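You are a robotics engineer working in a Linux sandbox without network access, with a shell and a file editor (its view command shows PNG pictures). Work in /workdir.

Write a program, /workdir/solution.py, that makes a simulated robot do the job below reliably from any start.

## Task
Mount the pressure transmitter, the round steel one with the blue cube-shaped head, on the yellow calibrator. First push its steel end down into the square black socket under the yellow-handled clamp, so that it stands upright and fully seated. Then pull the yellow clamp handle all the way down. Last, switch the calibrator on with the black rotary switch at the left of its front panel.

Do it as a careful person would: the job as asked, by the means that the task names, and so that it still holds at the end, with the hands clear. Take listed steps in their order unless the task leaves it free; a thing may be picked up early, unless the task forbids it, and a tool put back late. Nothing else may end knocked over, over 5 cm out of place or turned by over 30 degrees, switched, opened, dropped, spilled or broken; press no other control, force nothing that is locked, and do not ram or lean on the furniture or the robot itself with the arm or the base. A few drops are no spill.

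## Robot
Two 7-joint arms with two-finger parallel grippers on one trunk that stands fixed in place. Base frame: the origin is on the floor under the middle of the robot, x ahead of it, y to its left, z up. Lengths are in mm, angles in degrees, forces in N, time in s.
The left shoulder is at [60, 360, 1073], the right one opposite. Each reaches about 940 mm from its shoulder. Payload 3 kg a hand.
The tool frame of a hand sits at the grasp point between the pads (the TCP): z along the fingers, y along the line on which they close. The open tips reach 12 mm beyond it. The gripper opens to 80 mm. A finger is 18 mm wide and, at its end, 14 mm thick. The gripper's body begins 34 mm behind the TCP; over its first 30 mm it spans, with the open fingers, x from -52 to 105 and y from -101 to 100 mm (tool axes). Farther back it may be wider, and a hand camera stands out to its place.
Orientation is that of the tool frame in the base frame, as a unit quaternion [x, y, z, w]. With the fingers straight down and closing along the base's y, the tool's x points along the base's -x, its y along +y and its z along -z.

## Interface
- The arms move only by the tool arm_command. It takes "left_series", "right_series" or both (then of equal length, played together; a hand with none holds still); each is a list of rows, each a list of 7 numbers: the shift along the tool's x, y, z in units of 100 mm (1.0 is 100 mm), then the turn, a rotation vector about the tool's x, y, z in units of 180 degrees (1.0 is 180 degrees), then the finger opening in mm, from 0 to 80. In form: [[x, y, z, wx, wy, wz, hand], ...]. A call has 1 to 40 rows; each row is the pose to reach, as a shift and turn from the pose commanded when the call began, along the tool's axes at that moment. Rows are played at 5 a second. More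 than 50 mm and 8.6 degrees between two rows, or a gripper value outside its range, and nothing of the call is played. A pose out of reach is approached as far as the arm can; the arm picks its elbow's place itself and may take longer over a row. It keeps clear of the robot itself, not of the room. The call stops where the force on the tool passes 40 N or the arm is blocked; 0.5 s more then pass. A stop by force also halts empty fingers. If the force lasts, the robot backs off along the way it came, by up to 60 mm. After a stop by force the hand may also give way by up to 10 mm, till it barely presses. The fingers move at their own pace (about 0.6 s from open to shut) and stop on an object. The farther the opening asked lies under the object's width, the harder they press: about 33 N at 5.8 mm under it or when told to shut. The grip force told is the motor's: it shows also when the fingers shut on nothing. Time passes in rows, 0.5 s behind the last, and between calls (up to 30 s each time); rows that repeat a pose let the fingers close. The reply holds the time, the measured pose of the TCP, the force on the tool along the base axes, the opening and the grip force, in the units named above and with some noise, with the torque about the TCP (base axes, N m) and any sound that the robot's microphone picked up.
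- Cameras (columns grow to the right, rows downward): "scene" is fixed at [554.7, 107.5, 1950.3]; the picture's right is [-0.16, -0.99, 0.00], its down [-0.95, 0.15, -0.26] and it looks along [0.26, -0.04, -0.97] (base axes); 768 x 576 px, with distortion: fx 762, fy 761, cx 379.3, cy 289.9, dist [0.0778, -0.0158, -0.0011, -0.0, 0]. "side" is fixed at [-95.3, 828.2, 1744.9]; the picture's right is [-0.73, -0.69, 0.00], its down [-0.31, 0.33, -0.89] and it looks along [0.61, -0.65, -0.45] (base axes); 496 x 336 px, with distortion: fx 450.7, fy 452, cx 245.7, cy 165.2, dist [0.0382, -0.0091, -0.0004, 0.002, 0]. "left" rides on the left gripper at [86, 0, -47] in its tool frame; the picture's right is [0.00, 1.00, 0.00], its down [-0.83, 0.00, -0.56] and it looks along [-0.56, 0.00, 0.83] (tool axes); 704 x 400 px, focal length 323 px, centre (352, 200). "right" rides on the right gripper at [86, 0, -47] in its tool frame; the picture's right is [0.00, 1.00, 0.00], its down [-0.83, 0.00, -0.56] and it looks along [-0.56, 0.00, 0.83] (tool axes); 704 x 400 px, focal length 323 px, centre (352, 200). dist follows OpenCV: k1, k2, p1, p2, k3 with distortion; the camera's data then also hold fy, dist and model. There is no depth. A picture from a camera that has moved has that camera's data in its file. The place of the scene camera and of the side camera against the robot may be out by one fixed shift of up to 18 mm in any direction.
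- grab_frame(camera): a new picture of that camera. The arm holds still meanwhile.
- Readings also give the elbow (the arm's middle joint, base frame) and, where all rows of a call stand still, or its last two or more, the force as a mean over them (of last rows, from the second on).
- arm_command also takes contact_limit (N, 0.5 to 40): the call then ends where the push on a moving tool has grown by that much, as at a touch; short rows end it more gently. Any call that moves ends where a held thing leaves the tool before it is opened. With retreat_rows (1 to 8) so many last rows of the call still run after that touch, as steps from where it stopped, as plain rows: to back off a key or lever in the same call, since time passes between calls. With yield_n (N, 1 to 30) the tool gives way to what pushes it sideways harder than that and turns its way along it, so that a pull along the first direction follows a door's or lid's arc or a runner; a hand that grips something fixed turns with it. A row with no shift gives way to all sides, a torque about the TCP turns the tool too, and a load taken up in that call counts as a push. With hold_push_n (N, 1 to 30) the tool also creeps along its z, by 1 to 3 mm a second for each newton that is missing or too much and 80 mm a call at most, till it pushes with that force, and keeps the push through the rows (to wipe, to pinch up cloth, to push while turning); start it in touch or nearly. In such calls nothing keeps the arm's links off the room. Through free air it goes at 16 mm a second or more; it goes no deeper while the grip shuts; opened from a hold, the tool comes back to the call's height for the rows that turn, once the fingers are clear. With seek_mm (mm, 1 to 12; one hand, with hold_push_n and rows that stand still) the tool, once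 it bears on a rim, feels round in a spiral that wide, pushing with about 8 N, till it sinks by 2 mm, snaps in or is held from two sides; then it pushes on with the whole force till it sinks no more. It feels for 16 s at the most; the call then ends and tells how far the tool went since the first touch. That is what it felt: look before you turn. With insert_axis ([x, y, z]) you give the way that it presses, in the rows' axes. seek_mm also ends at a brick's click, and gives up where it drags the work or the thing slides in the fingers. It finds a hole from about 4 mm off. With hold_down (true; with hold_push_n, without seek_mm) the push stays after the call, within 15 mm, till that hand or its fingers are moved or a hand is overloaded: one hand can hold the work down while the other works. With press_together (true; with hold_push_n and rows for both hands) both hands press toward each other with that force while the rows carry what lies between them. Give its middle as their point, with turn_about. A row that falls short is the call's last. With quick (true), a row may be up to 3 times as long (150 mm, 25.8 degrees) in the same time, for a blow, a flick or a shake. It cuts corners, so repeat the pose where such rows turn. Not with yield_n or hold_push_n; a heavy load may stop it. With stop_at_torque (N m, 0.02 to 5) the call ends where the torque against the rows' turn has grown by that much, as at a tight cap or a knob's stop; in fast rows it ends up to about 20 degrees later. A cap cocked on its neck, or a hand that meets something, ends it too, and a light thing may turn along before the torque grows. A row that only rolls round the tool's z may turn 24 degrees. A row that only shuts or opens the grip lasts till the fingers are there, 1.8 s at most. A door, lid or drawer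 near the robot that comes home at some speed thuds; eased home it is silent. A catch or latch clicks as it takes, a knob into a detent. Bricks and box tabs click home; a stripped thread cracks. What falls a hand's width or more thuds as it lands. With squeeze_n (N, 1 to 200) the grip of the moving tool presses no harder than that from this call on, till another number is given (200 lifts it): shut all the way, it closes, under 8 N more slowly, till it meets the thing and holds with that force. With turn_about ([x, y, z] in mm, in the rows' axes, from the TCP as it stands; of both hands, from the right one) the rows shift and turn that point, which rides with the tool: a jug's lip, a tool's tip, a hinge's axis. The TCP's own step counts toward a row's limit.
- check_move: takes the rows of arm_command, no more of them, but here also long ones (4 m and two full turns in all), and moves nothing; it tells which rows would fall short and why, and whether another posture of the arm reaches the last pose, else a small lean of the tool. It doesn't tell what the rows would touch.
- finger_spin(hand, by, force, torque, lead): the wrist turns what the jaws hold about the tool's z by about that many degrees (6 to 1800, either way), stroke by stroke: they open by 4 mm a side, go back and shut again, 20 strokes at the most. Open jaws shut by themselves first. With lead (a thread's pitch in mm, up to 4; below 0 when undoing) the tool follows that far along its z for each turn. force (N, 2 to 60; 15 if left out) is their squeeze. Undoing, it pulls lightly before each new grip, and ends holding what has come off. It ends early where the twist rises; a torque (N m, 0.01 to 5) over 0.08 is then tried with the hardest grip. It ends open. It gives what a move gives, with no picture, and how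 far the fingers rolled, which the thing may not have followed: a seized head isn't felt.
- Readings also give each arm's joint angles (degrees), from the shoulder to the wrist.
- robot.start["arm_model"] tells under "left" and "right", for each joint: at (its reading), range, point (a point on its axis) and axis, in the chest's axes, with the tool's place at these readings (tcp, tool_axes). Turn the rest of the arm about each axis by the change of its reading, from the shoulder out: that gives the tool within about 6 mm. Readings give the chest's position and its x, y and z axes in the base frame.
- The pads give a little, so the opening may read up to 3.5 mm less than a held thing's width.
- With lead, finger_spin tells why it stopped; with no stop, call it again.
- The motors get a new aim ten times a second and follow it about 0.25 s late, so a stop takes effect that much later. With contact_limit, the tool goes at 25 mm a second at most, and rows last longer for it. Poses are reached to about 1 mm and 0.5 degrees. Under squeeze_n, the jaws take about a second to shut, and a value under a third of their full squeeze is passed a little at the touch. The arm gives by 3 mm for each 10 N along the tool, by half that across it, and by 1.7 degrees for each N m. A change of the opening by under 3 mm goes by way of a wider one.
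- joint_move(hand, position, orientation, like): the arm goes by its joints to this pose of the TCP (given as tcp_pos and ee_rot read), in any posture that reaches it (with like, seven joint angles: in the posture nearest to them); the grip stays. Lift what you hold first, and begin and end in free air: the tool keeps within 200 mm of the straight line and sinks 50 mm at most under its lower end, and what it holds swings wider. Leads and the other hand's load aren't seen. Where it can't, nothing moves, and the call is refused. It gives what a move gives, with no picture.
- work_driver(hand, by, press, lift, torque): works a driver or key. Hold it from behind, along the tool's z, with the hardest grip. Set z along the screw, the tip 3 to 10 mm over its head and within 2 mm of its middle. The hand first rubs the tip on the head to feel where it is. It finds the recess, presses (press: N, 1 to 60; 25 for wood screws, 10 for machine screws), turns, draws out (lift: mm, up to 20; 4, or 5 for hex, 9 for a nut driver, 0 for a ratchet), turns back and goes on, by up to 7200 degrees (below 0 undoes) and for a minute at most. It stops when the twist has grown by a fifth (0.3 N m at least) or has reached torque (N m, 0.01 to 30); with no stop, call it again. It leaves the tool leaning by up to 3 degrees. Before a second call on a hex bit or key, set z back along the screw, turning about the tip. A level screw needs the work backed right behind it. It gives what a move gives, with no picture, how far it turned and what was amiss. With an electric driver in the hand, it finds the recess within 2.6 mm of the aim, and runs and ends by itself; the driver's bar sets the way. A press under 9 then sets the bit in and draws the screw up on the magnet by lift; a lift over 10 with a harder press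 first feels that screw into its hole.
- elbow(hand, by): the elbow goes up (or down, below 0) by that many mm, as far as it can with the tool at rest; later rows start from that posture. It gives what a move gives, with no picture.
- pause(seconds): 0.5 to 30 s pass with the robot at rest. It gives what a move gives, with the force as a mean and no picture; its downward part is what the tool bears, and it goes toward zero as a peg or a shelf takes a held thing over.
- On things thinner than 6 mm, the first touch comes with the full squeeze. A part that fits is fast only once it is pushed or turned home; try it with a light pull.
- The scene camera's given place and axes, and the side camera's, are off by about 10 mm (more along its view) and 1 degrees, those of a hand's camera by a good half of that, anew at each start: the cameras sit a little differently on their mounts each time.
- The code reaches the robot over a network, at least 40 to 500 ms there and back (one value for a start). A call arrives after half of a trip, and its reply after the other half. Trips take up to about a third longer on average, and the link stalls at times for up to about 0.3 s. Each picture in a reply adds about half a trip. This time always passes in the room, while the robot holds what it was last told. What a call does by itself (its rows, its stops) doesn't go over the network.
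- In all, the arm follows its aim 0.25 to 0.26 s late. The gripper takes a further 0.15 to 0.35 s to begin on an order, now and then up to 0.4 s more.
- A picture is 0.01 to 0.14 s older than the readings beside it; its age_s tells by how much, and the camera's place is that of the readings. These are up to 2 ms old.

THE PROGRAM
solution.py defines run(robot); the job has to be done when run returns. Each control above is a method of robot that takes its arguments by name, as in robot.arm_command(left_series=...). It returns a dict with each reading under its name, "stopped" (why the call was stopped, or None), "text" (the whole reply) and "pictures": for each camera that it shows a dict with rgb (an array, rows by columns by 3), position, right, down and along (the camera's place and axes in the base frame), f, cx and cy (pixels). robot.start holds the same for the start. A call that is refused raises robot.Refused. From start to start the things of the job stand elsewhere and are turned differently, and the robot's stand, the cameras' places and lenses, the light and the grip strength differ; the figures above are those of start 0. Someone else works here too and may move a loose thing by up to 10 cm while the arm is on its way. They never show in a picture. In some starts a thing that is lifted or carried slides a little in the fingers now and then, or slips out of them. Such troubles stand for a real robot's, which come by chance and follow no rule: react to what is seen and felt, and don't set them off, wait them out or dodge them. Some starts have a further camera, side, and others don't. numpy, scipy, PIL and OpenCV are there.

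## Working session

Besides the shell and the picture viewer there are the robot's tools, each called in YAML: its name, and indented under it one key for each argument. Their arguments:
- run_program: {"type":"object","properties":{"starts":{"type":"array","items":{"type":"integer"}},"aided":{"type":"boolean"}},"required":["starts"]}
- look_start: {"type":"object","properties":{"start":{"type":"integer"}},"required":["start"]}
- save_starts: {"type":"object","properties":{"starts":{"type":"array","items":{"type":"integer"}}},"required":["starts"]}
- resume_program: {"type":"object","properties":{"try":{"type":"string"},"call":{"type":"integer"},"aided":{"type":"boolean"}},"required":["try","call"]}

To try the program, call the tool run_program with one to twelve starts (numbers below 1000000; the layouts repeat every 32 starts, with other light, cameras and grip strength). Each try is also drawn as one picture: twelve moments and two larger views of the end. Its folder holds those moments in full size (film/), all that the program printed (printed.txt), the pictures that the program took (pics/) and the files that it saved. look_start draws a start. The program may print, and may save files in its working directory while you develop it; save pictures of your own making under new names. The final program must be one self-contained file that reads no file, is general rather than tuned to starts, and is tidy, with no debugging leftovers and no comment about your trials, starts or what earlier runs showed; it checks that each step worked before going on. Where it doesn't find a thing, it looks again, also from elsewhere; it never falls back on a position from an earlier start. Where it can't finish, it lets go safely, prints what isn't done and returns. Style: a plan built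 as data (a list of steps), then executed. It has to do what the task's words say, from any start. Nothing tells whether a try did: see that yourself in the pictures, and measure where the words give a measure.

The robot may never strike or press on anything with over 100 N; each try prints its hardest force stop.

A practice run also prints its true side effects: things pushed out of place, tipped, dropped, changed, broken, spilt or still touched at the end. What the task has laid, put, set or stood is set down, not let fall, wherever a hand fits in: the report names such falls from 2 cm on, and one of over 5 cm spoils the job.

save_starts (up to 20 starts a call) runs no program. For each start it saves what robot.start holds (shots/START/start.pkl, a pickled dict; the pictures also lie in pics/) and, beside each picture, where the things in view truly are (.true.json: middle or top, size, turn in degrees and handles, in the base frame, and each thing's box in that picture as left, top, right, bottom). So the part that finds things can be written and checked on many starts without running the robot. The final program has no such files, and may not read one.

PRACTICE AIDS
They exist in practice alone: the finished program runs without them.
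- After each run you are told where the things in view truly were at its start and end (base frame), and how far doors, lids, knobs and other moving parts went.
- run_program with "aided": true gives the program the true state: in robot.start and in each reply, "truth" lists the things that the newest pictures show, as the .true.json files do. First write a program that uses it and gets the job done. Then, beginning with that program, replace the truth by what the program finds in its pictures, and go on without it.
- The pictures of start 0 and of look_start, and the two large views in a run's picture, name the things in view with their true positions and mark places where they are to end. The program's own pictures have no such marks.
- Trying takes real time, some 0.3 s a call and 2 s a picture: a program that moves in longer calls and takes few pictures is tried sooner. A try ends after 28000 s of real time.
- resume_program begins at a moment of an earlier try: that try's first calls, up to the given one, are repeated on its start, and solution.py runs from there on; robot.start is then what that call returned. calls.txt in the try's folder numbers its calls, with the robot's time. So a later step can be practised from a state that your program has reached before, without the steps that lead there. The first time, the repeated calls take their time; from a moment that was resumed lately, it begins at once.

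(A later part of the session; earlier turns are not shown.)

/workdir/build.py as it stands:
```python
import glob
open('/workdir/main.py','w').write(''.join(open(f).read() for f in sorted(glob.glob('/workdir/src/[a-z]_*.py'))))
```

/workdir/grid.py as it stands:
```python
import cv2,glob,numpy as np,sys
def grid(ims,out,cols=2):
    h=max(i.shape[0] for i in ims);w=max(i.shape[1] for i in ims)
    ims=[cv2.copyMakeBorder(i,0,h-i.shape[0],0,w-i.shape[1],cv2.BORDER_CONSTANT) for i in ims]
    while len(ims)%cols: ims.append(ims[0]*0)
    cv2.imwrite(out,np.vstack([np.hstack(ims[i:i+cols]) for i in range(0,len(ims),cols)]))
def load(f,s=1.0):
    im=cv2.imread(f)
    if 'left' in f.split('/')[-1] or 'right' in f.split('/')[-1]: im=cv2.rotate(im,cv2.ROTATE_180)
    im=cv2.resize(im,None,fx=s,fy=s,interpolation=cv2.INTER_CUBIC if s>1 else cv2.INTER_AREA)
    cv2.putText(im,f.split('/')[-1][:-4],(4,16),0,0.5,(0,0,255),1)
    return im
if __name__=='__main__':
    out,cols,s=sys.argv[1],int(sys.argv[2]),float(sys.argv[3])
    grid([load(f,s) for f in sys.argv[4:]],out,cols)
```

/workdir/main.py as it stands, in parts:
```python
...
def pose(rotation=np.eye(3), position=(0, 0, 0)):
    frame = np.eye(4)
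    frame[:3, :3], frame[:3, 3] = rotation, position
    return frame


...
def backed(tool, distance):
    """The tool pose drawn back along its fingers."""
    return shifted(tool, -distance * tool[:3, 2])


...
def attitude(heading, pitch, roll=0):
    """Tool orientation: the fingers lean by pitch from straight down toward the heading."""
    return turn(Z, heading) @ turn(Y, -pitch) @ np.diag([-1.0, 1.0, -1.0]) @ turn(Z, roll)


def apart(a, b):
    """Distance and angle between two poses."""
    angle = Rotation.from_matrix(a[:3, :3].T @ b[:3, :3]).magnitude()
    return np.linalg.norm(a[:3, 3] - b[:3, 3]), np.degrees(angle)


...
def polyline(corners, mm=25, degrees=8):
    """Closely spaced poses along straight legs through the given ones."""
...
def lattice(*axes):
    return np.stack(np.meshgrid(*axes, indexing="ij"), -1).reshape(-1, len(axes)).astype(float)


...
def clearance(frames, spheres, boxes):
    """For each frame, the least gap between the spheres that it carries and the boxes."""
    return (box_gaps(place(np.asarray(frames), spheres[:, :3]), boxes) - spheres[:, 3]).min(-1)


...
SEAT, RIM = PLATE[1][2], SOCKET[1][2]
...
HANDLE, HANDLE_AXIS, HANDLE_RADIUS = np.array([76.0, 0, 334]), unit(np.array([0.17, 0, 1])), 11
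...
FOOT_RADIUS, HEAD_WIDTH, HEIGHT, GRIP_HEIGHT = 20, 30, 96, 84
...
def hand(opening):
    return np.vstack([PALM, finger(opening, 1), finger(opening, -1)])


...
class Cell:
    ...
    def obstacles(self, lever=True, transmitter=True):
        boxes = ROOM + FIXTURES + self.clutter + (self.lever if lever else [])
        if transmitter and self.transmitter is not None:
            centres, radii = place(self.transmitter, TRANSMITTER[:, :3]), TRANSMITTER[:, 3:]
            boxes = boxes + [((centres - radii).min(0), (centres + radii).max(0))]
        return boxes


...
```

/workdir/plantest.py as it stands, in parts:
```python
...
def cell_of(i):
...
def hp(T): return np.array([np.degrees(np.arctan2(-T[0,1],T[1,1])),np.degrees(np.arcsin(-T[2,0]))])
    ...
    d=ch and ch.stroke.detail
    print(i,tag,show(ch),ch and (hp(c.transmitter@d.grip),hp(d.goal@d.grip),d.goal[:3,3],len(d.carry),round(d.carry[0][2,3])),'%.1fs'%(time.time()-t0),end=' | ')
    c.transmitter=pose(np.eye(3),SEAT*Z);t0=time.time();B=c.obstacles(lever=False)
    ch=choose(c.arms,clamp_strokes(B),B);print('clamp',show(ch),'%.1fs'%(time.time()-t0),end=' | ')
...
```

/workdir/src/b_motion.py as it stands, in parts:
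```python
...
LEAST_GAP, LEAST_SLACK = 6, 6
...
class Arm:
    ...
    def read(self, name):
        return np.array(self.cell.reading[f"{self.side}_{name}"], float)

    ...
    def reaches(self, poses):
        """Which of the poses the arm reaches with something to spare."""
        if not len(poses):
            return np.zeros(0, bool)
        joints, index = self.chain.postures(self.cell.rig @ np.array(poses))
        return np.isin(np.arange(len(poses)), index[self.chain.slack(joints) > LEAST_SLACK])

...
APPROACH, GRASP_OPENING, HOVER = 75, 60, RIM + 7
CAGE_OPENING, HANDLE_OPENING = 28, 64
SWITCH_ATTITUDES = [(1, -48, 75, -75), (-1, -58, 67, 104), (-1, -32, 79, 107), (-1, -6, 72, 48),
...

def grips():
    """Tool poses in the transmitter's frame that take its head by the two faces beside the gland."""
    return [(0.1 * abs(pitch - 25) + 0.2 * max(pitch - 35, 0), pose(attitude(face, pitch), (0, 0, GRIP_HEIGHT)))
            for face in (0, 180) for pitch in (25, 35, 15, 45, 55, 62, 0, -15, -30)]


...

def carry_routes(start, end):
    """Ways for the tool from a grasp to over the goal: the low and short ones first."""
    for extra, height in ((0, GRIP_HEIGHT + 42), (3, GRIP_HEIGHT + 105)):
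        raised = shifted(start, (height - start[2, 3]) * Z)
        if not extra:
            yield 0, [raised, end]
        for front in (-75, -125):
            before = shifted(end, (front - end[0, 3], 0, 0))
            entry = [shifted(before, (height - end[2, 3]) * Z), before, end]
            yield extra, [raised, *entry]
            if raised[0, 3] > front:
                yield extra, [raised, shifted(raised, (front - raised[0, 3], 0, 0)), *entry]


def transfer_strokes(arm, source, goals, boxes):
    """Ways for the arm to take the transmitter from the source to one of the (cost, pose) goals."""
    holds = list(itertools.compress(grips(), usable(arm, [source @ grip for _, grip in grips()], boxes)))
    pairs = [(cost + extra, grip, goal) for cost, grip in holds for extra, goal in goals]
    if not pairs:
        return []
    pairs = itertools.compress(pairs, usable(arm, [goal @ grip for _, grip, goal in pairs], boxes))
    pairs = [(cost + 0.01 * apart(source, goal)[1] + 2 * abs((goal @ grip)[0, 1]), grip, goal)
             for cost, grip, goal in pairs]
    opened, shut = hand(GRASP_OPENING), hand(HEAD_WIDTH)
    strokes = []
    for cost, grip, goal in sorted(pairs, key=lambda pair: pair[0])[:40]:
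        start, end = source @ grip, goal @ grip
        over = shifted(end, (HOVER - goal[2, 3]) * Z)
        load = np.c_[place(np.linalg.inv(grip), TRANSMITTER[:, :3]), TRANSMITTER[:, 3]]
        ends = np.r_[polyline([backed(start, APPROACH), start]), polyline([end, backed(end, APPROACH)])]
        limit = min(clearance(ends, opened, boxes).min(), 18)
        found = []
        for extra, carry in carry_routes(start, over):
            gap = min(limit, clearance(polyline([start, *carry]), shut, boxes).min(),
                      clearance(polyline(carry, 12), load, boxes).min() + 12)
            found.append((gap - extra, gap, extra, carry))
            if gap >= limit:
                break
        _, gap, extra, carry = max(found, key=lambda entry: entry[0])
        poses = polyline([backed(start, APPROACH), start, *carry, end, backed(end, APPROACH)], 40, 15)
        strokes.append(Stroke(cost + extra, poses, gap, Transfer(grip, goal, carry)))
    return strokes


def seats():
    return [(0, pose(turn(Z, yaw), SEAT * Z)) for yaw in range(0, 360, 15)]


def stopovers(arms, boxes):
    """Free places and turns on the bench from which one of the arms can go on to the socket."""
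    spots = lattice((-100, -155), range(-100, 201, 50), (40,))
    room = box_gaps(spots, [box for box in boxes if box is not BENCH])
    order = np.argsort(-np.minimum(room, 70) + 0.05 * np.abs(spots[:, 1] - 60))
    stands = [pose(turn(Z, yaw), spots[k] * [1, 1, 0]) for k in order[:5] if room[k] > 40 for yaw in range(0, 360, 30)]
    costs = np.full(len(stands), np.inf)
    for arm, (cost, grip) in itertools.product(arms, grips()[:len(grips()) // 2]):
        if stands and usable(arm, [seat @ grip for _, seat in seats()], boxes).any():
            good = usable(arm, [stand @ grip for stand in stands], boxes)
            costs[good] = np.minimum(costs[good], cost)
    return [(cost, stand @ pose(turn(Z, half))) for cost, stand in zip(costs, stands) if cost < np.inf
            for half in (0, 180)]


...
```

run_program:
  starts: [25]
  aided: true

```text
start 25: the program ran to its end; ended at 109 s after 67 calls; force stops 0; side effects: none; picture: runs/010_start25/film.png
truly, at the start (base frame, mm): pressure transmitter middle [719.0, 25.0, 898.0], turned -23.0 degrees; transmitter port top [800.0, -70.0, 862.0], turned -90.0 degrees; transmitter clamp middle [870.0, -70.0, 1100.0], turned to 85.0 degrees (shut 0.0, open 85.0); loop calibrator power switch middle [929.0, 5.0, 895.0], turned to -0.0 degrees (shut 0.0, open 70.0)
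truly, at the end (base frame, mm): pressure transmitter middle [722.0, 32.0, 898.0], turned -23.0 degrees; transmitter port top [800.0, -70.0, 862.0], turned -90.0 degrees; transmitter clamp middle [870.0, -70.0, 1100.0], turned to 85.0 degrees (shut 0.0, open 85.0); loop calibrator power switch middle [929.0, 5.0, 895.0], turned to -0.0 degrees (shut 0.0, open 70.0); meter register middle [657.0, 170.0, 873.0], turned -98.0 degrees; transmitter clamp head middle [836.0, -70.0, 1070.0], slid to -0.0 (shut 0.0, open 9.0); register drive spindle middle [842.0, 240.0, 884.0], slid to 0.0 (shut -1.0, open 17.0); register clamp head middle [843.0, 270.0, 1020.0], slid to -0.0 (shut 0.0, open 9.0); data logger middle [660.0, -229.0, 890.0], turned -95.0 degrees; meter register middle [662.0, 320.0, 873.0], turned -84.0 degrees; register run button middle [934.0, 165.0, 900.0], slid to -0.0 (shut 0.0, open 4.0); register clamp middle [880.0, 270.0, 1050.0], turned to 85.0 degrees (shut 0.0, open 85.0); loop pressure dial middle [927.0, -138.0, 900.0], turned to -0.0 degrees (shut 0.0, open 180.0); register test rig power switch middle [929.0, 335.0, 895.0], turned to -0.0 degrees (shut 0.0, open 70.0); data logger middle [680.0, -369.0, 890.0], turned -75.0 degrees; gas card drawer middle [815.0, -250.0, 708.0], slid to 0.0 (shut 0.0, open 420.0)
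truly, parts that move: transmitter clamp turns from 0 (shut) to 85 (open) degrees: 85 at the start, 85 to 85 on the way, 85 at the end; loop calibrator power switch turns from 0 (shut) to 70 (open) degrees: -0 at the start, -0 to -0 on the way, -0 at the end; transmitter clamp head slides from 0 (shut) to 9 (open) mm: -0 at the start, -0 to -0 on the way, -0 at the end; loop pressure dial turns from 0 (shut) to 180 (open) degrees: -0 at the start, -0 to -0 on the way, -0 at the end; register clamp head slides from 0 (shut) to 9 (open) mm: -0 at the start, -0 to -0 on the way, -0 at the end; register drive spindle slides from -1 (shut) to 17 (open) mm: 0 at the start, 0 to 0 on the way, 0 at the end; register run button slides from 0 (shut) to 4 (open) mm: -0 at the start, -0 to -0 on the way, -0 at the end; register clamp turns from 0 (shut) to 85 (open) degrees: 85 at the start, 85 to 85 on the way, 85 at the end
transmitter clamp', 'centre': [870.0, -70.0, 1100.0], 'handles': [[876.0, -70.0, 1184.0]], 'moves': 'turns', 'axis': [0.0, 1.0, 0.0], 'pivot': [870.0, -70.0, 1003.0], 'now': 85.0, 'shut_open': [0.0, 85.0]}, {'name': 'loop calibrator power switch', 'centre': [929.0, 5.0, 895.0], 'handles': [[923.0, 5.0, 895.0]], 'moves': 'turns', 'axis': [1.0, 0.0, 0.0], 'pivot': [940.0, 5.0, 895.0], 'now': -0.0, 'shut_open': [0.0, 70.0]}, {'name': 'meter register', 'centre': [657.0, 170.0, 873.0], 'size': [100.0, 36.0, 46.0], 'yaw': -98.0, 'tilt': 0, 'foot_top_z': [850.0, 896.0]}, {'name': 'transmitter clamp head', 'centre': [836.0, -70.0, 1070.0], 'moves': 'slides', 'axis': [1.0, 0.0, 0.09], 'now': -0.0, 'shut_open': [0.0, 9.0]}, {'name': 'register drive spindle', 'centre': [842.0, 240.0, 884.0], 'moves': 'slides', 'axis': [-1.0, 0.0, 0.0], 'now': 0.0, 'shut_open': [-1.0, 17.0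]}, {'name': 'register clamp head', 'centre': [843.0, 270.0, 1020.0], 'moves': 'slides', 'axis': [1.0, 0.0, 0.09], 'now': -0.0, 'shut_open': [0.0, 9.0]}, {'name': 'data logger', 'centre': [660.0, -229.0, 890.0], 'size': [44.0, 24.0, 80.0], 'yaw': -95.0, 'tilt': 0, 'foot_top_z': [850.0, 930.0]}, {'name': 'meter register', 'centre': [662.0, 320.0, 873.0], 'size': [100.0, 36.0, 46.0], 'yaw': -84.0, 'tilt': 0, 'foot_top_z': [850.0, 896.0]}, {'name': 'register run button', 'centre': [934.0, 165.0, 900.0], 'handles': [[927.0, 165.0, 900.0]], 'moves': 'slides', 'axis': [1.0, 0.0, 0.0], 'now': -0.0, 'shut_open': [0.0, 4.0]}, {'name': 'register clamp', 'centre': [880.0, 270.0, 1050.0], 'handles': [[886.0, 270.0, 1134.0]], 'moves': 'turns', 'axis': [0.0, 1.0, 0.0], 'pivot': [880.0, 270.0, 953.0], 'now': 85.0, 'shut_open': [0.0, 85.0]}, {'name': 'loop pressure dial', 'centre': [927.0, -138.0, 900.0], 'handles': [[923.0, -138.0, 900.0]], 'moves': 'turns', 'axis': [1.0, 0.0, 0.0], 'pivot': [940.0, -138.0, 900.0], 'now': -0.0, 'shut_open': [0.0, 180.0]}, {'name': 'register test rig power switch', 'centre': [929.0, 335.0, 895.0], 'handles': [[923.0, 335.0, 895.0]], 'moves': 'turns', 'axis': [1.0, 0.0, 0.0], 'pivot': [940.0, 335.0, 895.0], 'now': -0.0, 'shut_open': [0.0, 70.0]}, {'name': 'data logger', 'centre': [680.0, -369.0, 890.0], 'size': [44.0, 24.0, 80.0], 'yaw': -75.0, 'tilt': 0, 'foot_top_z': [850.0, 930.0]}, {'name': 'gas card drawer', 'centre': [815.0, -250.0, 708.0], 'handles': [[570.0, -250.0, 750.0]], 'moves': 'slides', 'axis': [-1.0, 0.0, 0.0], 'now': 0.0, 'shut_open': [0.0, 420.0]}], 'pictures': {}}
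```

```bash
cd /workdir; cat runs/010_start25/printed.txt | cut -c1-700; cat runs/010_start25/calls.txt | head -20
```

```text
 t 3.9 p [-426.   513.5  539.7] F [ 0.8 -0.4  0. ] M [0.02, 0.0, -0.03] w 80.2 0.1 q [-15 -35   0 105   0 105   0] []
twist 90 t 10.0 p [-125.2  114.5  141.8] F [0.7 1.4 0.3] M [0.0, -0.02, 0.02] w 60.0 0.2 q [ 68  35 -36  96 -26  38  83] []
   truth [-81.  95.  48.] -23.0 0 tool [-125.8  114.5  141.9]
 t 14.3 p [-81.2  95.5  83.8] F [-0.4  0.7  0.1] M [0.0, 0.0, 0.01] w 60.0 0.0 q [ 61  44 -33  91 -24  32  81] []
 t 16.8 p [-81.2  95.3  83.9] F [-0.1 -0.7  0.6] M [-0.09, 0.03, 0.01] w 34.8 44.9 q [ 61  44 -33  91 -24  33  81] []
   truth [-80.  98.  48.] -23.0 0 tool [-81.1  95.6  83.9]
 t 19.6 p [-80.2  95.8 113.5] F [ 0.3  0.8 -1.5] M [-0.01, 0.03, 0.01] w 34.8 44.5 q [ 61  42 -33  90 -24  35  79] []
   truth [-79.  98.  78.] -23.0 0 tool [-80.3  95.9 113.5]
 t 23.0 p [-80.8  96.5  83.9] F [-0.2 -0.1 -0.2] M [-0.02, 0.01, -0.04] w 34.8 44.8 q [ 61  44 -33  90 -24  33  81] ["stopped in row 3 (right hand): the force on the tool changed by as much as was asked; the commanded pose now lies on the row's line, as far along as the tool got"]
   truth [-79.  99.  48.] -23.0 0 tool [-124.7  114.8  141.4]
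twist 20 t 35.1 p [-112.6   64.4  141.7] F [0.2 0.9 0. ] M [0.01, -0.02, -0.01] w 59.8 0.1 q [ -7  30  37 113 -11   5 -16] []
   truth [-79.  99.  48.] -23.0 0 tool [-112.8   63.8  141.7]
 t 44.3 p [-78.8  99.   84.9] F [-0.5  0.2  0.5] M [-0.04, 0.03, -0.03] w 59.8 0.1 q [  3  41  29 102 -14   4 -14] []
 t 46.8 p [-78.6  98.9  85.4] F [-0.7 -0.6  2.5] M [0.07, -0.04, -0.02] w 30.1 44.7 q [  3  41  29 102 -14   4 -14] []
   truth [-80.  97.  48.] -43.0 1 tool [-78.6  99.3  85.6]
 t 49.5 p [-79.1  99.5 114.8] F [-0.2  0.5 -2. ] M [0.01, -0.03, 0.0] w 30.1 44.8 q [  2  38  30 102 -13   7 -14] []
   truth [-81.  97.  78.] -43.0 1 tool [-79.3  99.4 115. ]
 t 52.8 p [-79.1 100.8  85.7] F [ 0.2  0.1 -0.4] M [0.03, -0.06, 0.02] w 30.1 45.0 q [  4  41  28 101 -14   4 -14] ["stopped in row 3 (right hand): the force on the tool changed by as much as was asked; the commanded pose now lies on the row's line, as far along as the tool got"]
   truth [-81.  98.  48.] -43.0 0 tool [-112.1   63.3  141.2]
twist 40 t 64.7 p [-129.9   91.1  141.5] F [-0.2 -0.1 -0.5] M [0.01, 0.0, 0.03] w 60.1 0.0 q [ 71  31 -41 112  -5   9  38] []
   truth [-81.  98.  48.] -43.0 0 tool [-129.8   92.3  141.3]
 t 73.7 p [-80.9  98.1  84.7] F [-0.1  0.5 -0.1] M [-0.01, 0.0, -0.01] w 60.1 0.0 q [ 60  42 -33 102  -2   7  36] []
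 t 76.1 p [-80.8  97.9  84.7] F [ 0.   0.1 -0.3] M [0.04, -0.03, -0.04] w 44.9 45.1 q [ 60  42 -33 102  -2   7  36] []
   truth [-81.  98.  48.] -43.0 0 tool [-81.   97.   85.1]
 t 78.9 p [-81.9  98.4 114.1] F [ 0.1  0.  -2.5] M [0.01, 0.01, -0.01] w 44.9 45.5 q [ 61  39 -34 102  -2   9  35] []
   truth [-82. 100.  77.] -43.0 0 tool [-81.7  98.6 113.8]
 t 82.3 p [-80.5  99.4  84.9] F [-0.6 -0.2 -0.1] M [0.03, -0.03, -0.01] w 44.9 44.7 q [ 60  42 -33 101  -2   7  36] ["stopped in row 3 (right hand): the force on the tool changed by as much as was asked; the commanded pose now lies on the row's line, as far along as the tool got"]
   truth [-81. 100.  48.] -43.0 0 tool [-129.3   91.   142.6]
twist 70 t 90.4 p [-125.5  119.   141.9] F [ 0.7 -0.1  0. ] M [0.01, 0.01, 0.04] w 60.1 0.0 q [ 80  42 -50  96  -8  36  72] []
   truth [-81. 100.  48.] -43.0 0 tool [-126.3  119.6  141.6]
 t 94.9 p [-81.1 100.5  84. ] F [ 0.3  0.5 -0.2] M [-0.02, 0.01, -0.01] w 60.1 0.0 q [ 70  50 -45  91  -5  31  70] []
 t 97.0 p [-81.4 100.3  84.3] F [-0.7 -0.5  0.8] M [0.02, 0.03, -0.03] w 35.0 43.1 q [ 71  50 -45  91  -5  31  70] []
   truth [-79. 102.  48.] -23.0 0 tool [-80.9  99.8  84.3]
 t 99.7 p [-81.2 100.4 113.4] F [ 0.2 -0.5 -2.2] M [0.01, 0.0, 0.02] w 35.0 43.4 q [ 71  48 -46  90  -6  33  69] []
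   truth [-79. 102.  77.] -23.0 0 tool [-81.2 100.7 113.2]
 t 102.9 p [-80.2 100.   84.2] F [ 0.  -0.9 -0.5] M [-0.02, -0.06, -0.01] w 35.0 42.9 q [ 70  50 -45  90  -6  31  71] ["stopped in row 3 (right hand): the force on the tool changed by as much as was asked; the commanded pose now lies on the row's line, as far along as the tool got"]
   truth [-78. 102.  48.] -23.0 0 tool [-126.4  118.5  141.4]
{'stopped': None, 'text': 'right hand would fall short: row 2 (row 2: the arm is stretched; short by 357.0 mm and 0.0 degrees; no clear posture reaches the last pose from here)', 'right hand would fall short': 'row 2 (row 2: the arm is stretched; short by 357.0 mm and 0.0 degrees; no clear posture reaches the last pose from here)', 'truth': [{'name': 'pressure transmitter', 'centre': [722.0, 32.0, 898.0], 'size': [40.0, 40.0, 96.0], 'yaw': -23.0, 'tilt': 0, 'foot_top_z': [850.0, 946.0]}, {'name': 'transmitter port', 'top': [800.0, -70.0, 862.0], 'size': [41.0, 49.0], 'yaw': -90.0}, {'name': 'transmitter clamp', 'centre': [870.0, -70.0, 1100.0], 'handles': [[876.0, -70.0, 1184.0]], 'moves': '
{'stopped': None, 'text': 'every row is in reach', 'every row is in reach': '', 'truth': [{'name': 'pressure transmitter', 'centre': [722.0, 32.0, 898.0], 'size': [40.0, 40.0, 96.0], 'yaw': -23.0, 'tilt': 0, 'foot_top_z': [850.0, 946.0]}, {'name': 'transmitter port', 'top': [800.0, -70.0, 862.0], 'size': [41.0, 49.0], 'yaw': -90.0}, {'name': 'transmitter clamp', 'centre': [870.0, -70.0, 1100.0], 'handles': [[876.0, -70.0, 1184.0]], 'moves': 'turns', 'axis': [0.0, 1.0, 0.0], 'pivot': [870.0, -70.0, 1003.0], 'now': 85.0, 'shut_open': [0.0, 85.0]}, {'name': 'loop calibrator power switch', 'centre': [929.0, 5.0, 895.0], 'handles': [[923.0, 5.0, 895.0]], 'moves': 'turns', 'axis': [1.0, 0.0,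 0.0],
1 1.5 s joint_move
2 3.9 s joint_move
3 5.9 s joint_move
4 7.8 s joint_move
5 10.0 s arm_command
6 10.5 s grab_frame
7 12.7 s arm_command
8 14.3 s arm_command
9 16.8 s arm_command
10 17.3 s grab_frame
11 19.6 s arm_command
12 20.1 s grab_frame
13 23.0 s arm_command
14 25.2 s arm_command
15 26.9 s arm_command
16 27.4 s grab_frame
17 29.8 s joint_move
18 31.6 s joint_move
19 33.3 s joint_move
20 35.1 s joint_move
```

```bash
cd /workdir; P=runs/010_start25/pics; ls $P/*.png | head -30 >/dev/null; python3 grid.py work/a.png 2 1.1 $(ls $P/*right.png | sed -n '2p;3p;4p;6p;8p;11p')
```

```text
(no output)
```

View /workdir/work/a.png

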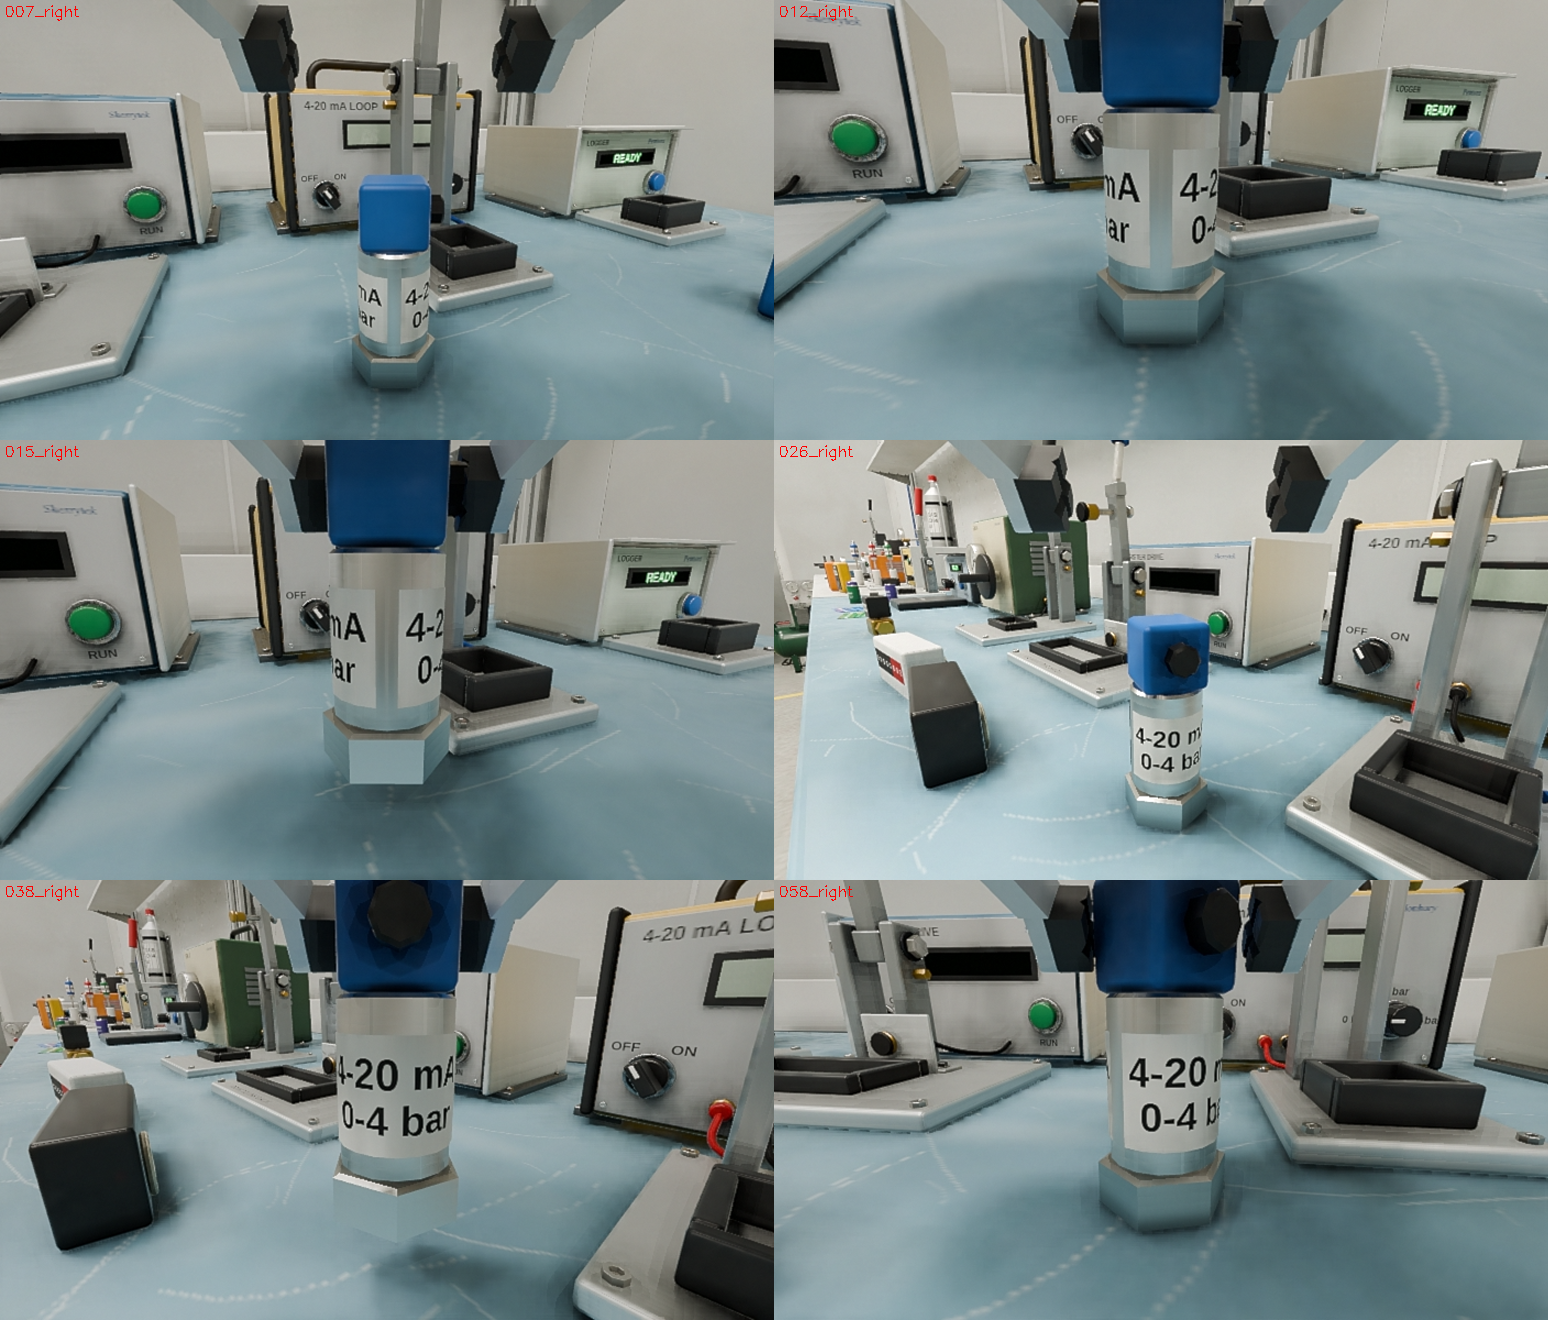

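```bash
cd /workdir; python3 - <<'EOF'
p='src/b_motion.py';s=open(p).read()
i=s.index('def grips():');j=s.index('def carry_routes')
s=s[:i]+'''def grip_on_head(face, pitch):
    """The tool's pose in the frame of the transmitter that it holds."""
    return pose(attitude(face, pitch), (0, 0, GRIP_HEIGHT))


def pitch_cost(pitch):
    return 0.15 * abs(pitch - 40)


def usable(arm, tools, boxes):
    """Which tool poses are free and in reach."""
    tools = np.array(tools)
    _, first, back = np.unique(tools.round(2) + 0.0, axis=0, return_index=True, return_inverse=True)
    free = clearance(tools[first], hand(GRASP_OPENING), boxes) >= LEAST_GAP
    free[free] = arm.reaches(tools[first][free])
    return free[back.ravel()]


def grasps(arm, source, boxes):
    """(cost, tool pose, grip) for taking the head; shutting fingers turn it square to themselves."""
    found = [(pitch_cost(pitch) + 0.2 * abs(twist) + 6 * (face % 180 != 0),
              source @ grip_on_head(face + twist, pitch), grip_on_head(face, pitch))
             for face, twist, pitch in lattice((0, 90, 180, 270), (0, -20, 20), PITCHES)]
    return list(itertools.compress(found, usable(arm, [tool for _, tool, _ in found], boxes)))


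'''+s[j:]
i=s.index('    holds = list(');j=s.index('    opened, shut')
s=s[:i]+'''    pairs = [(cost + extra, start, grip, goal) for cost, start, grip in grasps(arm, source, boxes)
             for extra, goal in goals]
    if not pairs:
        return []
    ends = [goal @ grip for _, _, grip, goal in pairs]
    costs = [pair[0] + 0.01 * apart(pair[1], end)[1] + 3 * abs(end[0, 1]) for pair, end in zip(pairs, ends)]
    good = usable(arm, ends, boxes)
'''+s[j:]
s=s.replace('''    for cost, grip, goal in sorted(pairs, key=lambda pair: pair[0])[:40]:
        start, end = source @ grip, goal @ grip
''','''    for k in [k for k in np.argsort(costs) if good[k]][:70]:
        (_, start, grip, goal), cost, end = pairs[k], costs[k], ends[k]
''')
s=s.replace("CAGE_OPENING, HANDLE","PITCHES = (-30, -15, 0, 15, 25, 35, 42, 48, 55, 62)\nCAGE_OPENING, HANDLE")
i=s.index('    for arm, (cost, grip) in itertools.product');j=s.index('    return [(cost, stand @')
s=s[:i]+'''    for arm, pitch in itertools.product(arms, PITCHES):
        grip = grip_on_head(0, pitch)
        if stands and usable(arm, [seat @ grip for _, seat in seats()], boxes).any():
            good = usable(arm, [stand @ grip for stand in stands], boxes)
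            costs[good] = np.minimum(costs[good], pitch_cost(pitch))
'''+s[j:]
open(p,'w').write(s)
s=open('plantest.py').read()
s=s.replace("(hp(c.transmitter@d.grip),hp(d.goal@d.grip),","(hp(d.grip),hp(ch.stroke.poses[0]),hp(d.goal@d.grip),")
s=s.replace("    c.transmitter=pose(np.eye(3),SEAT*Z);t0","    print(flush=True);continue\n    c.transmitter=pose(np.eye(3),SEAT*Z);t0")
open('plantest.py','w').write(s)
EOF
export OMP_NUM_THREADS=1; python3 plantest.py | sed 's/array//g'
```

```text
Traceback (most recent call last):
  File "/workdir/plantest.py", line 27, in <module>
    ch=choose(c.arms,lambda a:transfer_strokes(a,c.transmitter,seats(),B),B);tag=''
  File "/workdir/main.py", line 494, in choose
    found = [arm.best(strokes(arm) if callable(strokes) else strokes, boxes) for arm in arms]
                      ~~~~~~~^^^^^
  File "/workdir/plantest.py", line 27, in <lambda>
    ch=choose(c.arms,lambda a:transfer_strokes(a,c.transmitter,seats(),B),B);tag=''
                              ~~~~~~~~~~~~~~~~^^^^^^^^^^^^^^^^^^^^^^^^^^^
  File "/workdir/main.py", line 573, in transfer_strokes
    (_, start, grip, goal), cost, end = pairs[k], costs[k], ends[k]
                                                            ~~~~^^^
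IndexError: index 514 is out of bounds for axis 0 with size 9
```

```bash
cd /workdir; python3 - <<'EOF'
p='src/b_motion.py';s=open(p).read()
s=s.replace("        ends = np.r_[polyline([backed(start","        in_and_out = np.r_[polyline([backed(start").replace("min(clearance(ends, opened, boxes).min(), 18)","min(clearance(in_and_out, opened, boxes).min(), 18)")
open(p,'w').write(s)
EOF
export OMP_NUM_THREADS=1; python3 plantest.py | sed 's/array//g'
```

```text
0  left sc 35 gap 17 cost 2.5 (([180.,  48.]), ([-63.,  48.]), ([-15.,  48.]), ([ 0.,  0., 12.]), 2, 126) 1.8s | 
1  left sc 35 gap 18 cost 4.1 (([180.,  55.]), ([-60.,  55.]), ([-30.,  55.]), ([ 0.,  0., 12.]), 2, 126) 1.9s | 
2  left sc 35 gap 15 cost 1.3 (([180.,  42.]), ([-102.,   42.]), ([-0., 42.]), ([ 0.,  0., 12.]), 2, 126) 3.4s | 
3  left sc 33 gap 18 cost 4.3 (([180.,  55.]), ([-88.,  55.]), ([-30.,  55.]), ([ 0.,  0., 12.]), 2, 126) 2.8s | 
4  right sc 36 gap 18 cost 1.2 (([-0., 48.]), ([ 0., 48.]), ([-0., 48.]), ([ 0.,  0., 12.]), 2, 126) 3.0s | 
5  right sc 39 gap 18 cost 1.3 (([180.,  48.]), ([13., 48.]), ([-0., 48.]), ([ 0.,  0., 12.]), 2, 126) 3.7s | 
6  left sc 32 gap 18 cost 8.2 (([-0., 55.]), ([-72.,  55.]), ([-30.,  55.]), ([ 0.,  0., 12.]), 2, 126) 1.6s | 
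7  left sc 30 gap 18 cost 7.4 (([-90.,  48.]), ([18., 48.]), ([-0., 48.]), ([ 0.,  0., 12.]), 2, 126) 1.9s | 
8  left sc 38 gap 18 cost 1.2 (([180.,  48.]), ([-3., 48.]), ([-0., 48.]), ([ 0.,  0., 12.]), 2, 126) 3.7s | 
9  left sc 35 gap 15 cost 1.6 (([-0., 42.]), ([-125.,   42.]), ([-0., 42.]), ([ 0.,  0., 12.]), 2, 126) 1.9s | 
10  right sc 35 gap 18 cost 1.9 (([180.,  48.]), ([-74.,  48.]), ([-0., 48.]), ([ 0.,  0., 12.]), 2, 126) 2.6s | 
11  left sc 38 gap 18 cost 1.2 (([180.,  48.]), ([ 4., 48.]), ([-0., 48.]), ([ 0.,  0., 12.]), 2, 126) 3.2s | 
12  right sc 33 gap 15 cost 3.0 (([-0., 48.]), ([-63.,  48.]), ([-30.,  48.]), ([ 0.,  0., 12.]), 2, 126) 1.9s | 
13 STAGE 120 None None 2.9s | 
14  left sc 34 gap 18 cost 5.4 (([180.,  48.]), ([22., 48.]), ([-0., 48.]), ([ 0.,  0., 12.]), 4, 126) 1.5s | 
15  left sc 38 gap 18 cost 1.6 (([-0., 48.]), ([39., 48.]), ([-0., 48.]), ([ 0.,  0., 12.]), 2, 126) 3.0s | 
16  left sc 26 gap 18 cost 13.6 (([-90.,  55.]), ([-76.,  55.]), ([-15.,  55.]), ([ 0.,  0., 12.]), 2, 126) 1.2s | 
17  left sc 34 gap 17 cost 2.6 (([180.,  48.]), ([-82.,  48.]), ([-15.,  48.]), ([ 0.,  0., 12.]), 2, 126) 1.9s | 
18  right sc 35 gap 18 cost 1.9 (([-0., 48.]), ([70., 48.]), ([-0., 48.]), ([ 0.,  0., 12.]), 2, 126) 2.8s | 
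19  left sc 32 gap 18 cost 7.4 (([90., 48.]), ([24., 48.]), ([-0., 48.]), ([ 0.,  0., 12.]), 2, 126) 2.7s | 
20  right sc 33 gap 18 cost 5.6 (([180.,  48.]), ([36., 48.]), ([-0., 48.]), ([ 0.,  0., 12.]), 5, 126) 2.2s | 
21  left sc 38 gap 18 cost 1.5 (([-0., 48.]), ([26., 48.]), ([-0., 48.]), ([ 0.,  0., 12.]), 2, 126) 2.6s | 
22  left sc 38 gap 18 cost 1.9 (([180.,  48.]), ([66., 48.]), ([-0., 48.]), ([ 0.,  0., 12.]), 2, 126) 3.0s | 
23  right sc 36 gap 18 cost 1.5 (([-0., 48.]), ([27., 48.]), ([-0., 48.]), ([ 0.,  0., 12.]), 2, 126) 2.7s | 
24  right sc 30 gap 15 cost 5.1 (([-0., 42.]), ([-76.,  42.]), ([-0., 42.]), ([ 0.,  0., 12.]), 2, 126) 1.8s | 
25  right sc 38 gap 18 cost 1.9 (([180.,  48.]), ([67., 48.]), ([-0., 48.]), ([ 0.,  0., 12.]), 2, 126) 3.0s | 
26  right sc 37 gap 18 cost 2.4 (([180.,  55.]), ([11., 55.]), ([-0., 55.]), ([ 0.,  0., 12.]), 2, 126) 2.8s | 
27  right sc 31 gap 17 cost 7.9 (([180.,  55.]), ([-44.,  55.]), ([-30.,  55.]), ([ 0.,  0., 12.]), 5, 126) 1.3s | 
28  left sc 33 gap 18 cost 1.9 (([-0., 48.]), ([71., 48.]), ([-0., 48.]), ([ 0.,  0., 12.]), 2, 126) 1.4s | 
29  left sc 39 gap 18 cost 1.7 (([-0., 48.]), ([-51.,  48.]), ([-0., 48.]), ([ 0.,  0., 12.]), 2, 126) 3.5s | 
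30  left sc 38 gap 18 cost 2.1 (([180.,  48.]), ([-90.,  48.]), ([-0., 48.]), ([ 0.,  0., 12.]), 2, 126) 2.6s | 
31  right sc 36 gap 18 cost 2.5 (([-0., 55.]), ([-25.,  55.]), ([-0., 55.]), ([ 0.,  0., 12.]), 2, 126) 2.1s | 
```

```bash
cd /workdir; cat > work/t3.py <<'EOF'
import sys;sys.path.insert(0,'/workdir')
from plantest import *
c=cell_of(13);B=c.obstacles(transmitter=False);print(c.transmitter[:3,3],c.clutter)
for gh in (84,90):
  print('gh',gh,PITCHES)
  for h in range(-88,92,10):
    T=[pose(attitude(h,p),c.transmitter[:3,3]+gh*Z) for p in PITCHES]
    g=clearance(T,hand(60),B);r=[a.reaches(T) for a in c.arms]
    print(f'{h:4d}',' '.join(f"{x:4.0f}{'L' if l else '.'}{'R' if rr else '.'}" for x,l,rr in zip(g,*r)))
EOF
python3 work/t3.py; python3 grid.py work/a.png 2 1.2 shots/13/pics/000_scene.png shots/13/pics/000_right.png shots/13/pics/000_side.png shots/13/pics/000_left.png
```

```text
[  73. -154.    0.] []
gh 84 (-30, -15, 0, 15, 25, 35, 42, 48, 55, 62)
 -88  -16.R    1.R   11.R   -4.R  -12.R  -47.R  -46.R  -58.R  -43.R  -54.R
 -78  -16.R    1.R   -1.R  -12.R  -14.R  -33.R  -38.R  -55.R  -44.R  -37.R
 -68  -16.R   -6.R  -10.R  -17.R  -16.R  -16.R  -32.R  -49.R  -44.R  -22.R
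 -58  -16.R  -11.R  -13.R  -14.R  -13.R  -13.R  -18.R  -22.R  -17.R  -17.R
 -48  -14.R  -13.R  -12.R  -11.R   -6.R   -1.R   -4.R  -10.R  -16.R  -21.R
 -38  -15..  -16.R   -8.R    1.R    6.R   -6.R  -12.R  -15.R  -14.R  -13.R
 -28  -19..   -8.R    2.R    5.R    3.R   -4.R   -4.R   -4.R   -3.R   -3.R
 -18  -14..   -7.R   -5.R   -1.R    1.R    2.R    3.R    3.R    3.R    3.R
  -8   -8..   -7.R   -6.R   -5.R   -4.R   -1.R    1.R    1.R    1.R    1.R
   2   -8..   -5.R   -5.R   -5.R   -5.R   -5.R   -5.R   -5.R   -2.R   -0.R
  12   -8..   -4.R   -6.R   -7.R   -8.R   -7.R   -7.R   -9.R   -7.R   -7.R
  22   -8..   -2.R   -4.R   -7.R   -8.R  -11.R  -15.R  -18.R  -16.R  -18.R
  32   -8..   -1.R   -2.R   -5.R   -7.R  -11.R  -15.R  -20.R  -25.R  -30.R
  42   -9..   -1.R    3.R   -3.R   -6.R  -11.R  -15.R  -20.R  -25.R  -30.R
  52   -6.R    3.R    4.R   -1.R   -5.R  -11.R  -15.R  -20.R  -25.R  -30.R
  62   -6.R    6.R    4.R   -1.R   -5.R  -11.R  -15.R  -20.R  -25.R  -30.R
  72  -20.R   15.R    6.R   -1.R   -5.R  -11.R  -15.R  -20.R  -25.R  -28.R
  82  -30.R    9.R   18.R   -7.R  -13.R  -14.R  -14.R  -14.R  -16.R  -23.R
gh 90 (-30, -15, 0, 15, 25, 35, 42, 48, 55, 62)
 -88  -10.R    7.R   11.R   -4.R  -12.R  -49.R  -46.R  -58.R  -43.R  -54.R
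 -78  -10.R    7.R   -1.R  -12.R  -13.R  -33.R  -38.R  -49.R  -44.R  -37.R
 -68  -10.R   -6.R  -10.R  -16.R  -16.R  -16.R  -28.R  -49.R  -44.R  -27.R
 -58  -11.R  -11.R  -13.R  -14.R  -13.R  -13.R  -16.R  -22.R  -17.R  -17.R
 -48  -14.R  -13.R  -12.R  -11.R   -6.R   -1.R   -0.R  -10.R  -16.R  -21.R
 -38  -15..  -16.R   -8.R    1.R    7.R   -6.R  -12.R  -13.R  -14.R  -13.R
 -28  -19..   -8.R    2.R    5.R    4.R   -4.R   -4.R   -3.R   -3.R   -3.R
 -18  -12..   -6.R   -3.R   -1.R    1.R    2.R    3.R    3.R    3.R    3.R
  -8   -7..   -6.R   -3.R   -2.R   -2.R   -1.R    1.R    1.R    1.R    1.R
   2   -5..   -4.R   -3.R   -4.R   -5.R   -3.R   -3.R   -5.R   -2.R   -0.R
  12   -2..   -3.R   -3.R   -6.R   -8.R   -7.R   -7.R   -8.R   -7.R   -7.R
  22   -8..   -2.R   -3.R   -6.R   -8.R   -9.R  -10.R  -14.R  -16.R  -15.R
  32   -8..    2.R   -2.R   -5.R   -7.R   -8.R   -9.R  -14.R  -19.R  -24.R
  42   -9..    1.R    3.R   -1.R   -4.R   -6.R   -9.R  -14.R  -19.R  -24.R
  52    0.R    5.R    8.R    4.R   -1.R   -5.R   -9.R  -14.R  -19.R  -24.R
  62   -0.R   12.R   10.R    5.R    1.R   -5.R   -9.R  -14.R  -19.R  -24.R
  72  -20.R   17.R   12.R    5.R    1.R   -5.R   -9.R  -14.R  -19.R  -24.R
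  82  -30.R    9.R   22.R   -1.R  -13.R  -14.R  -14.R  -14.R  -14.R  -17.R
```

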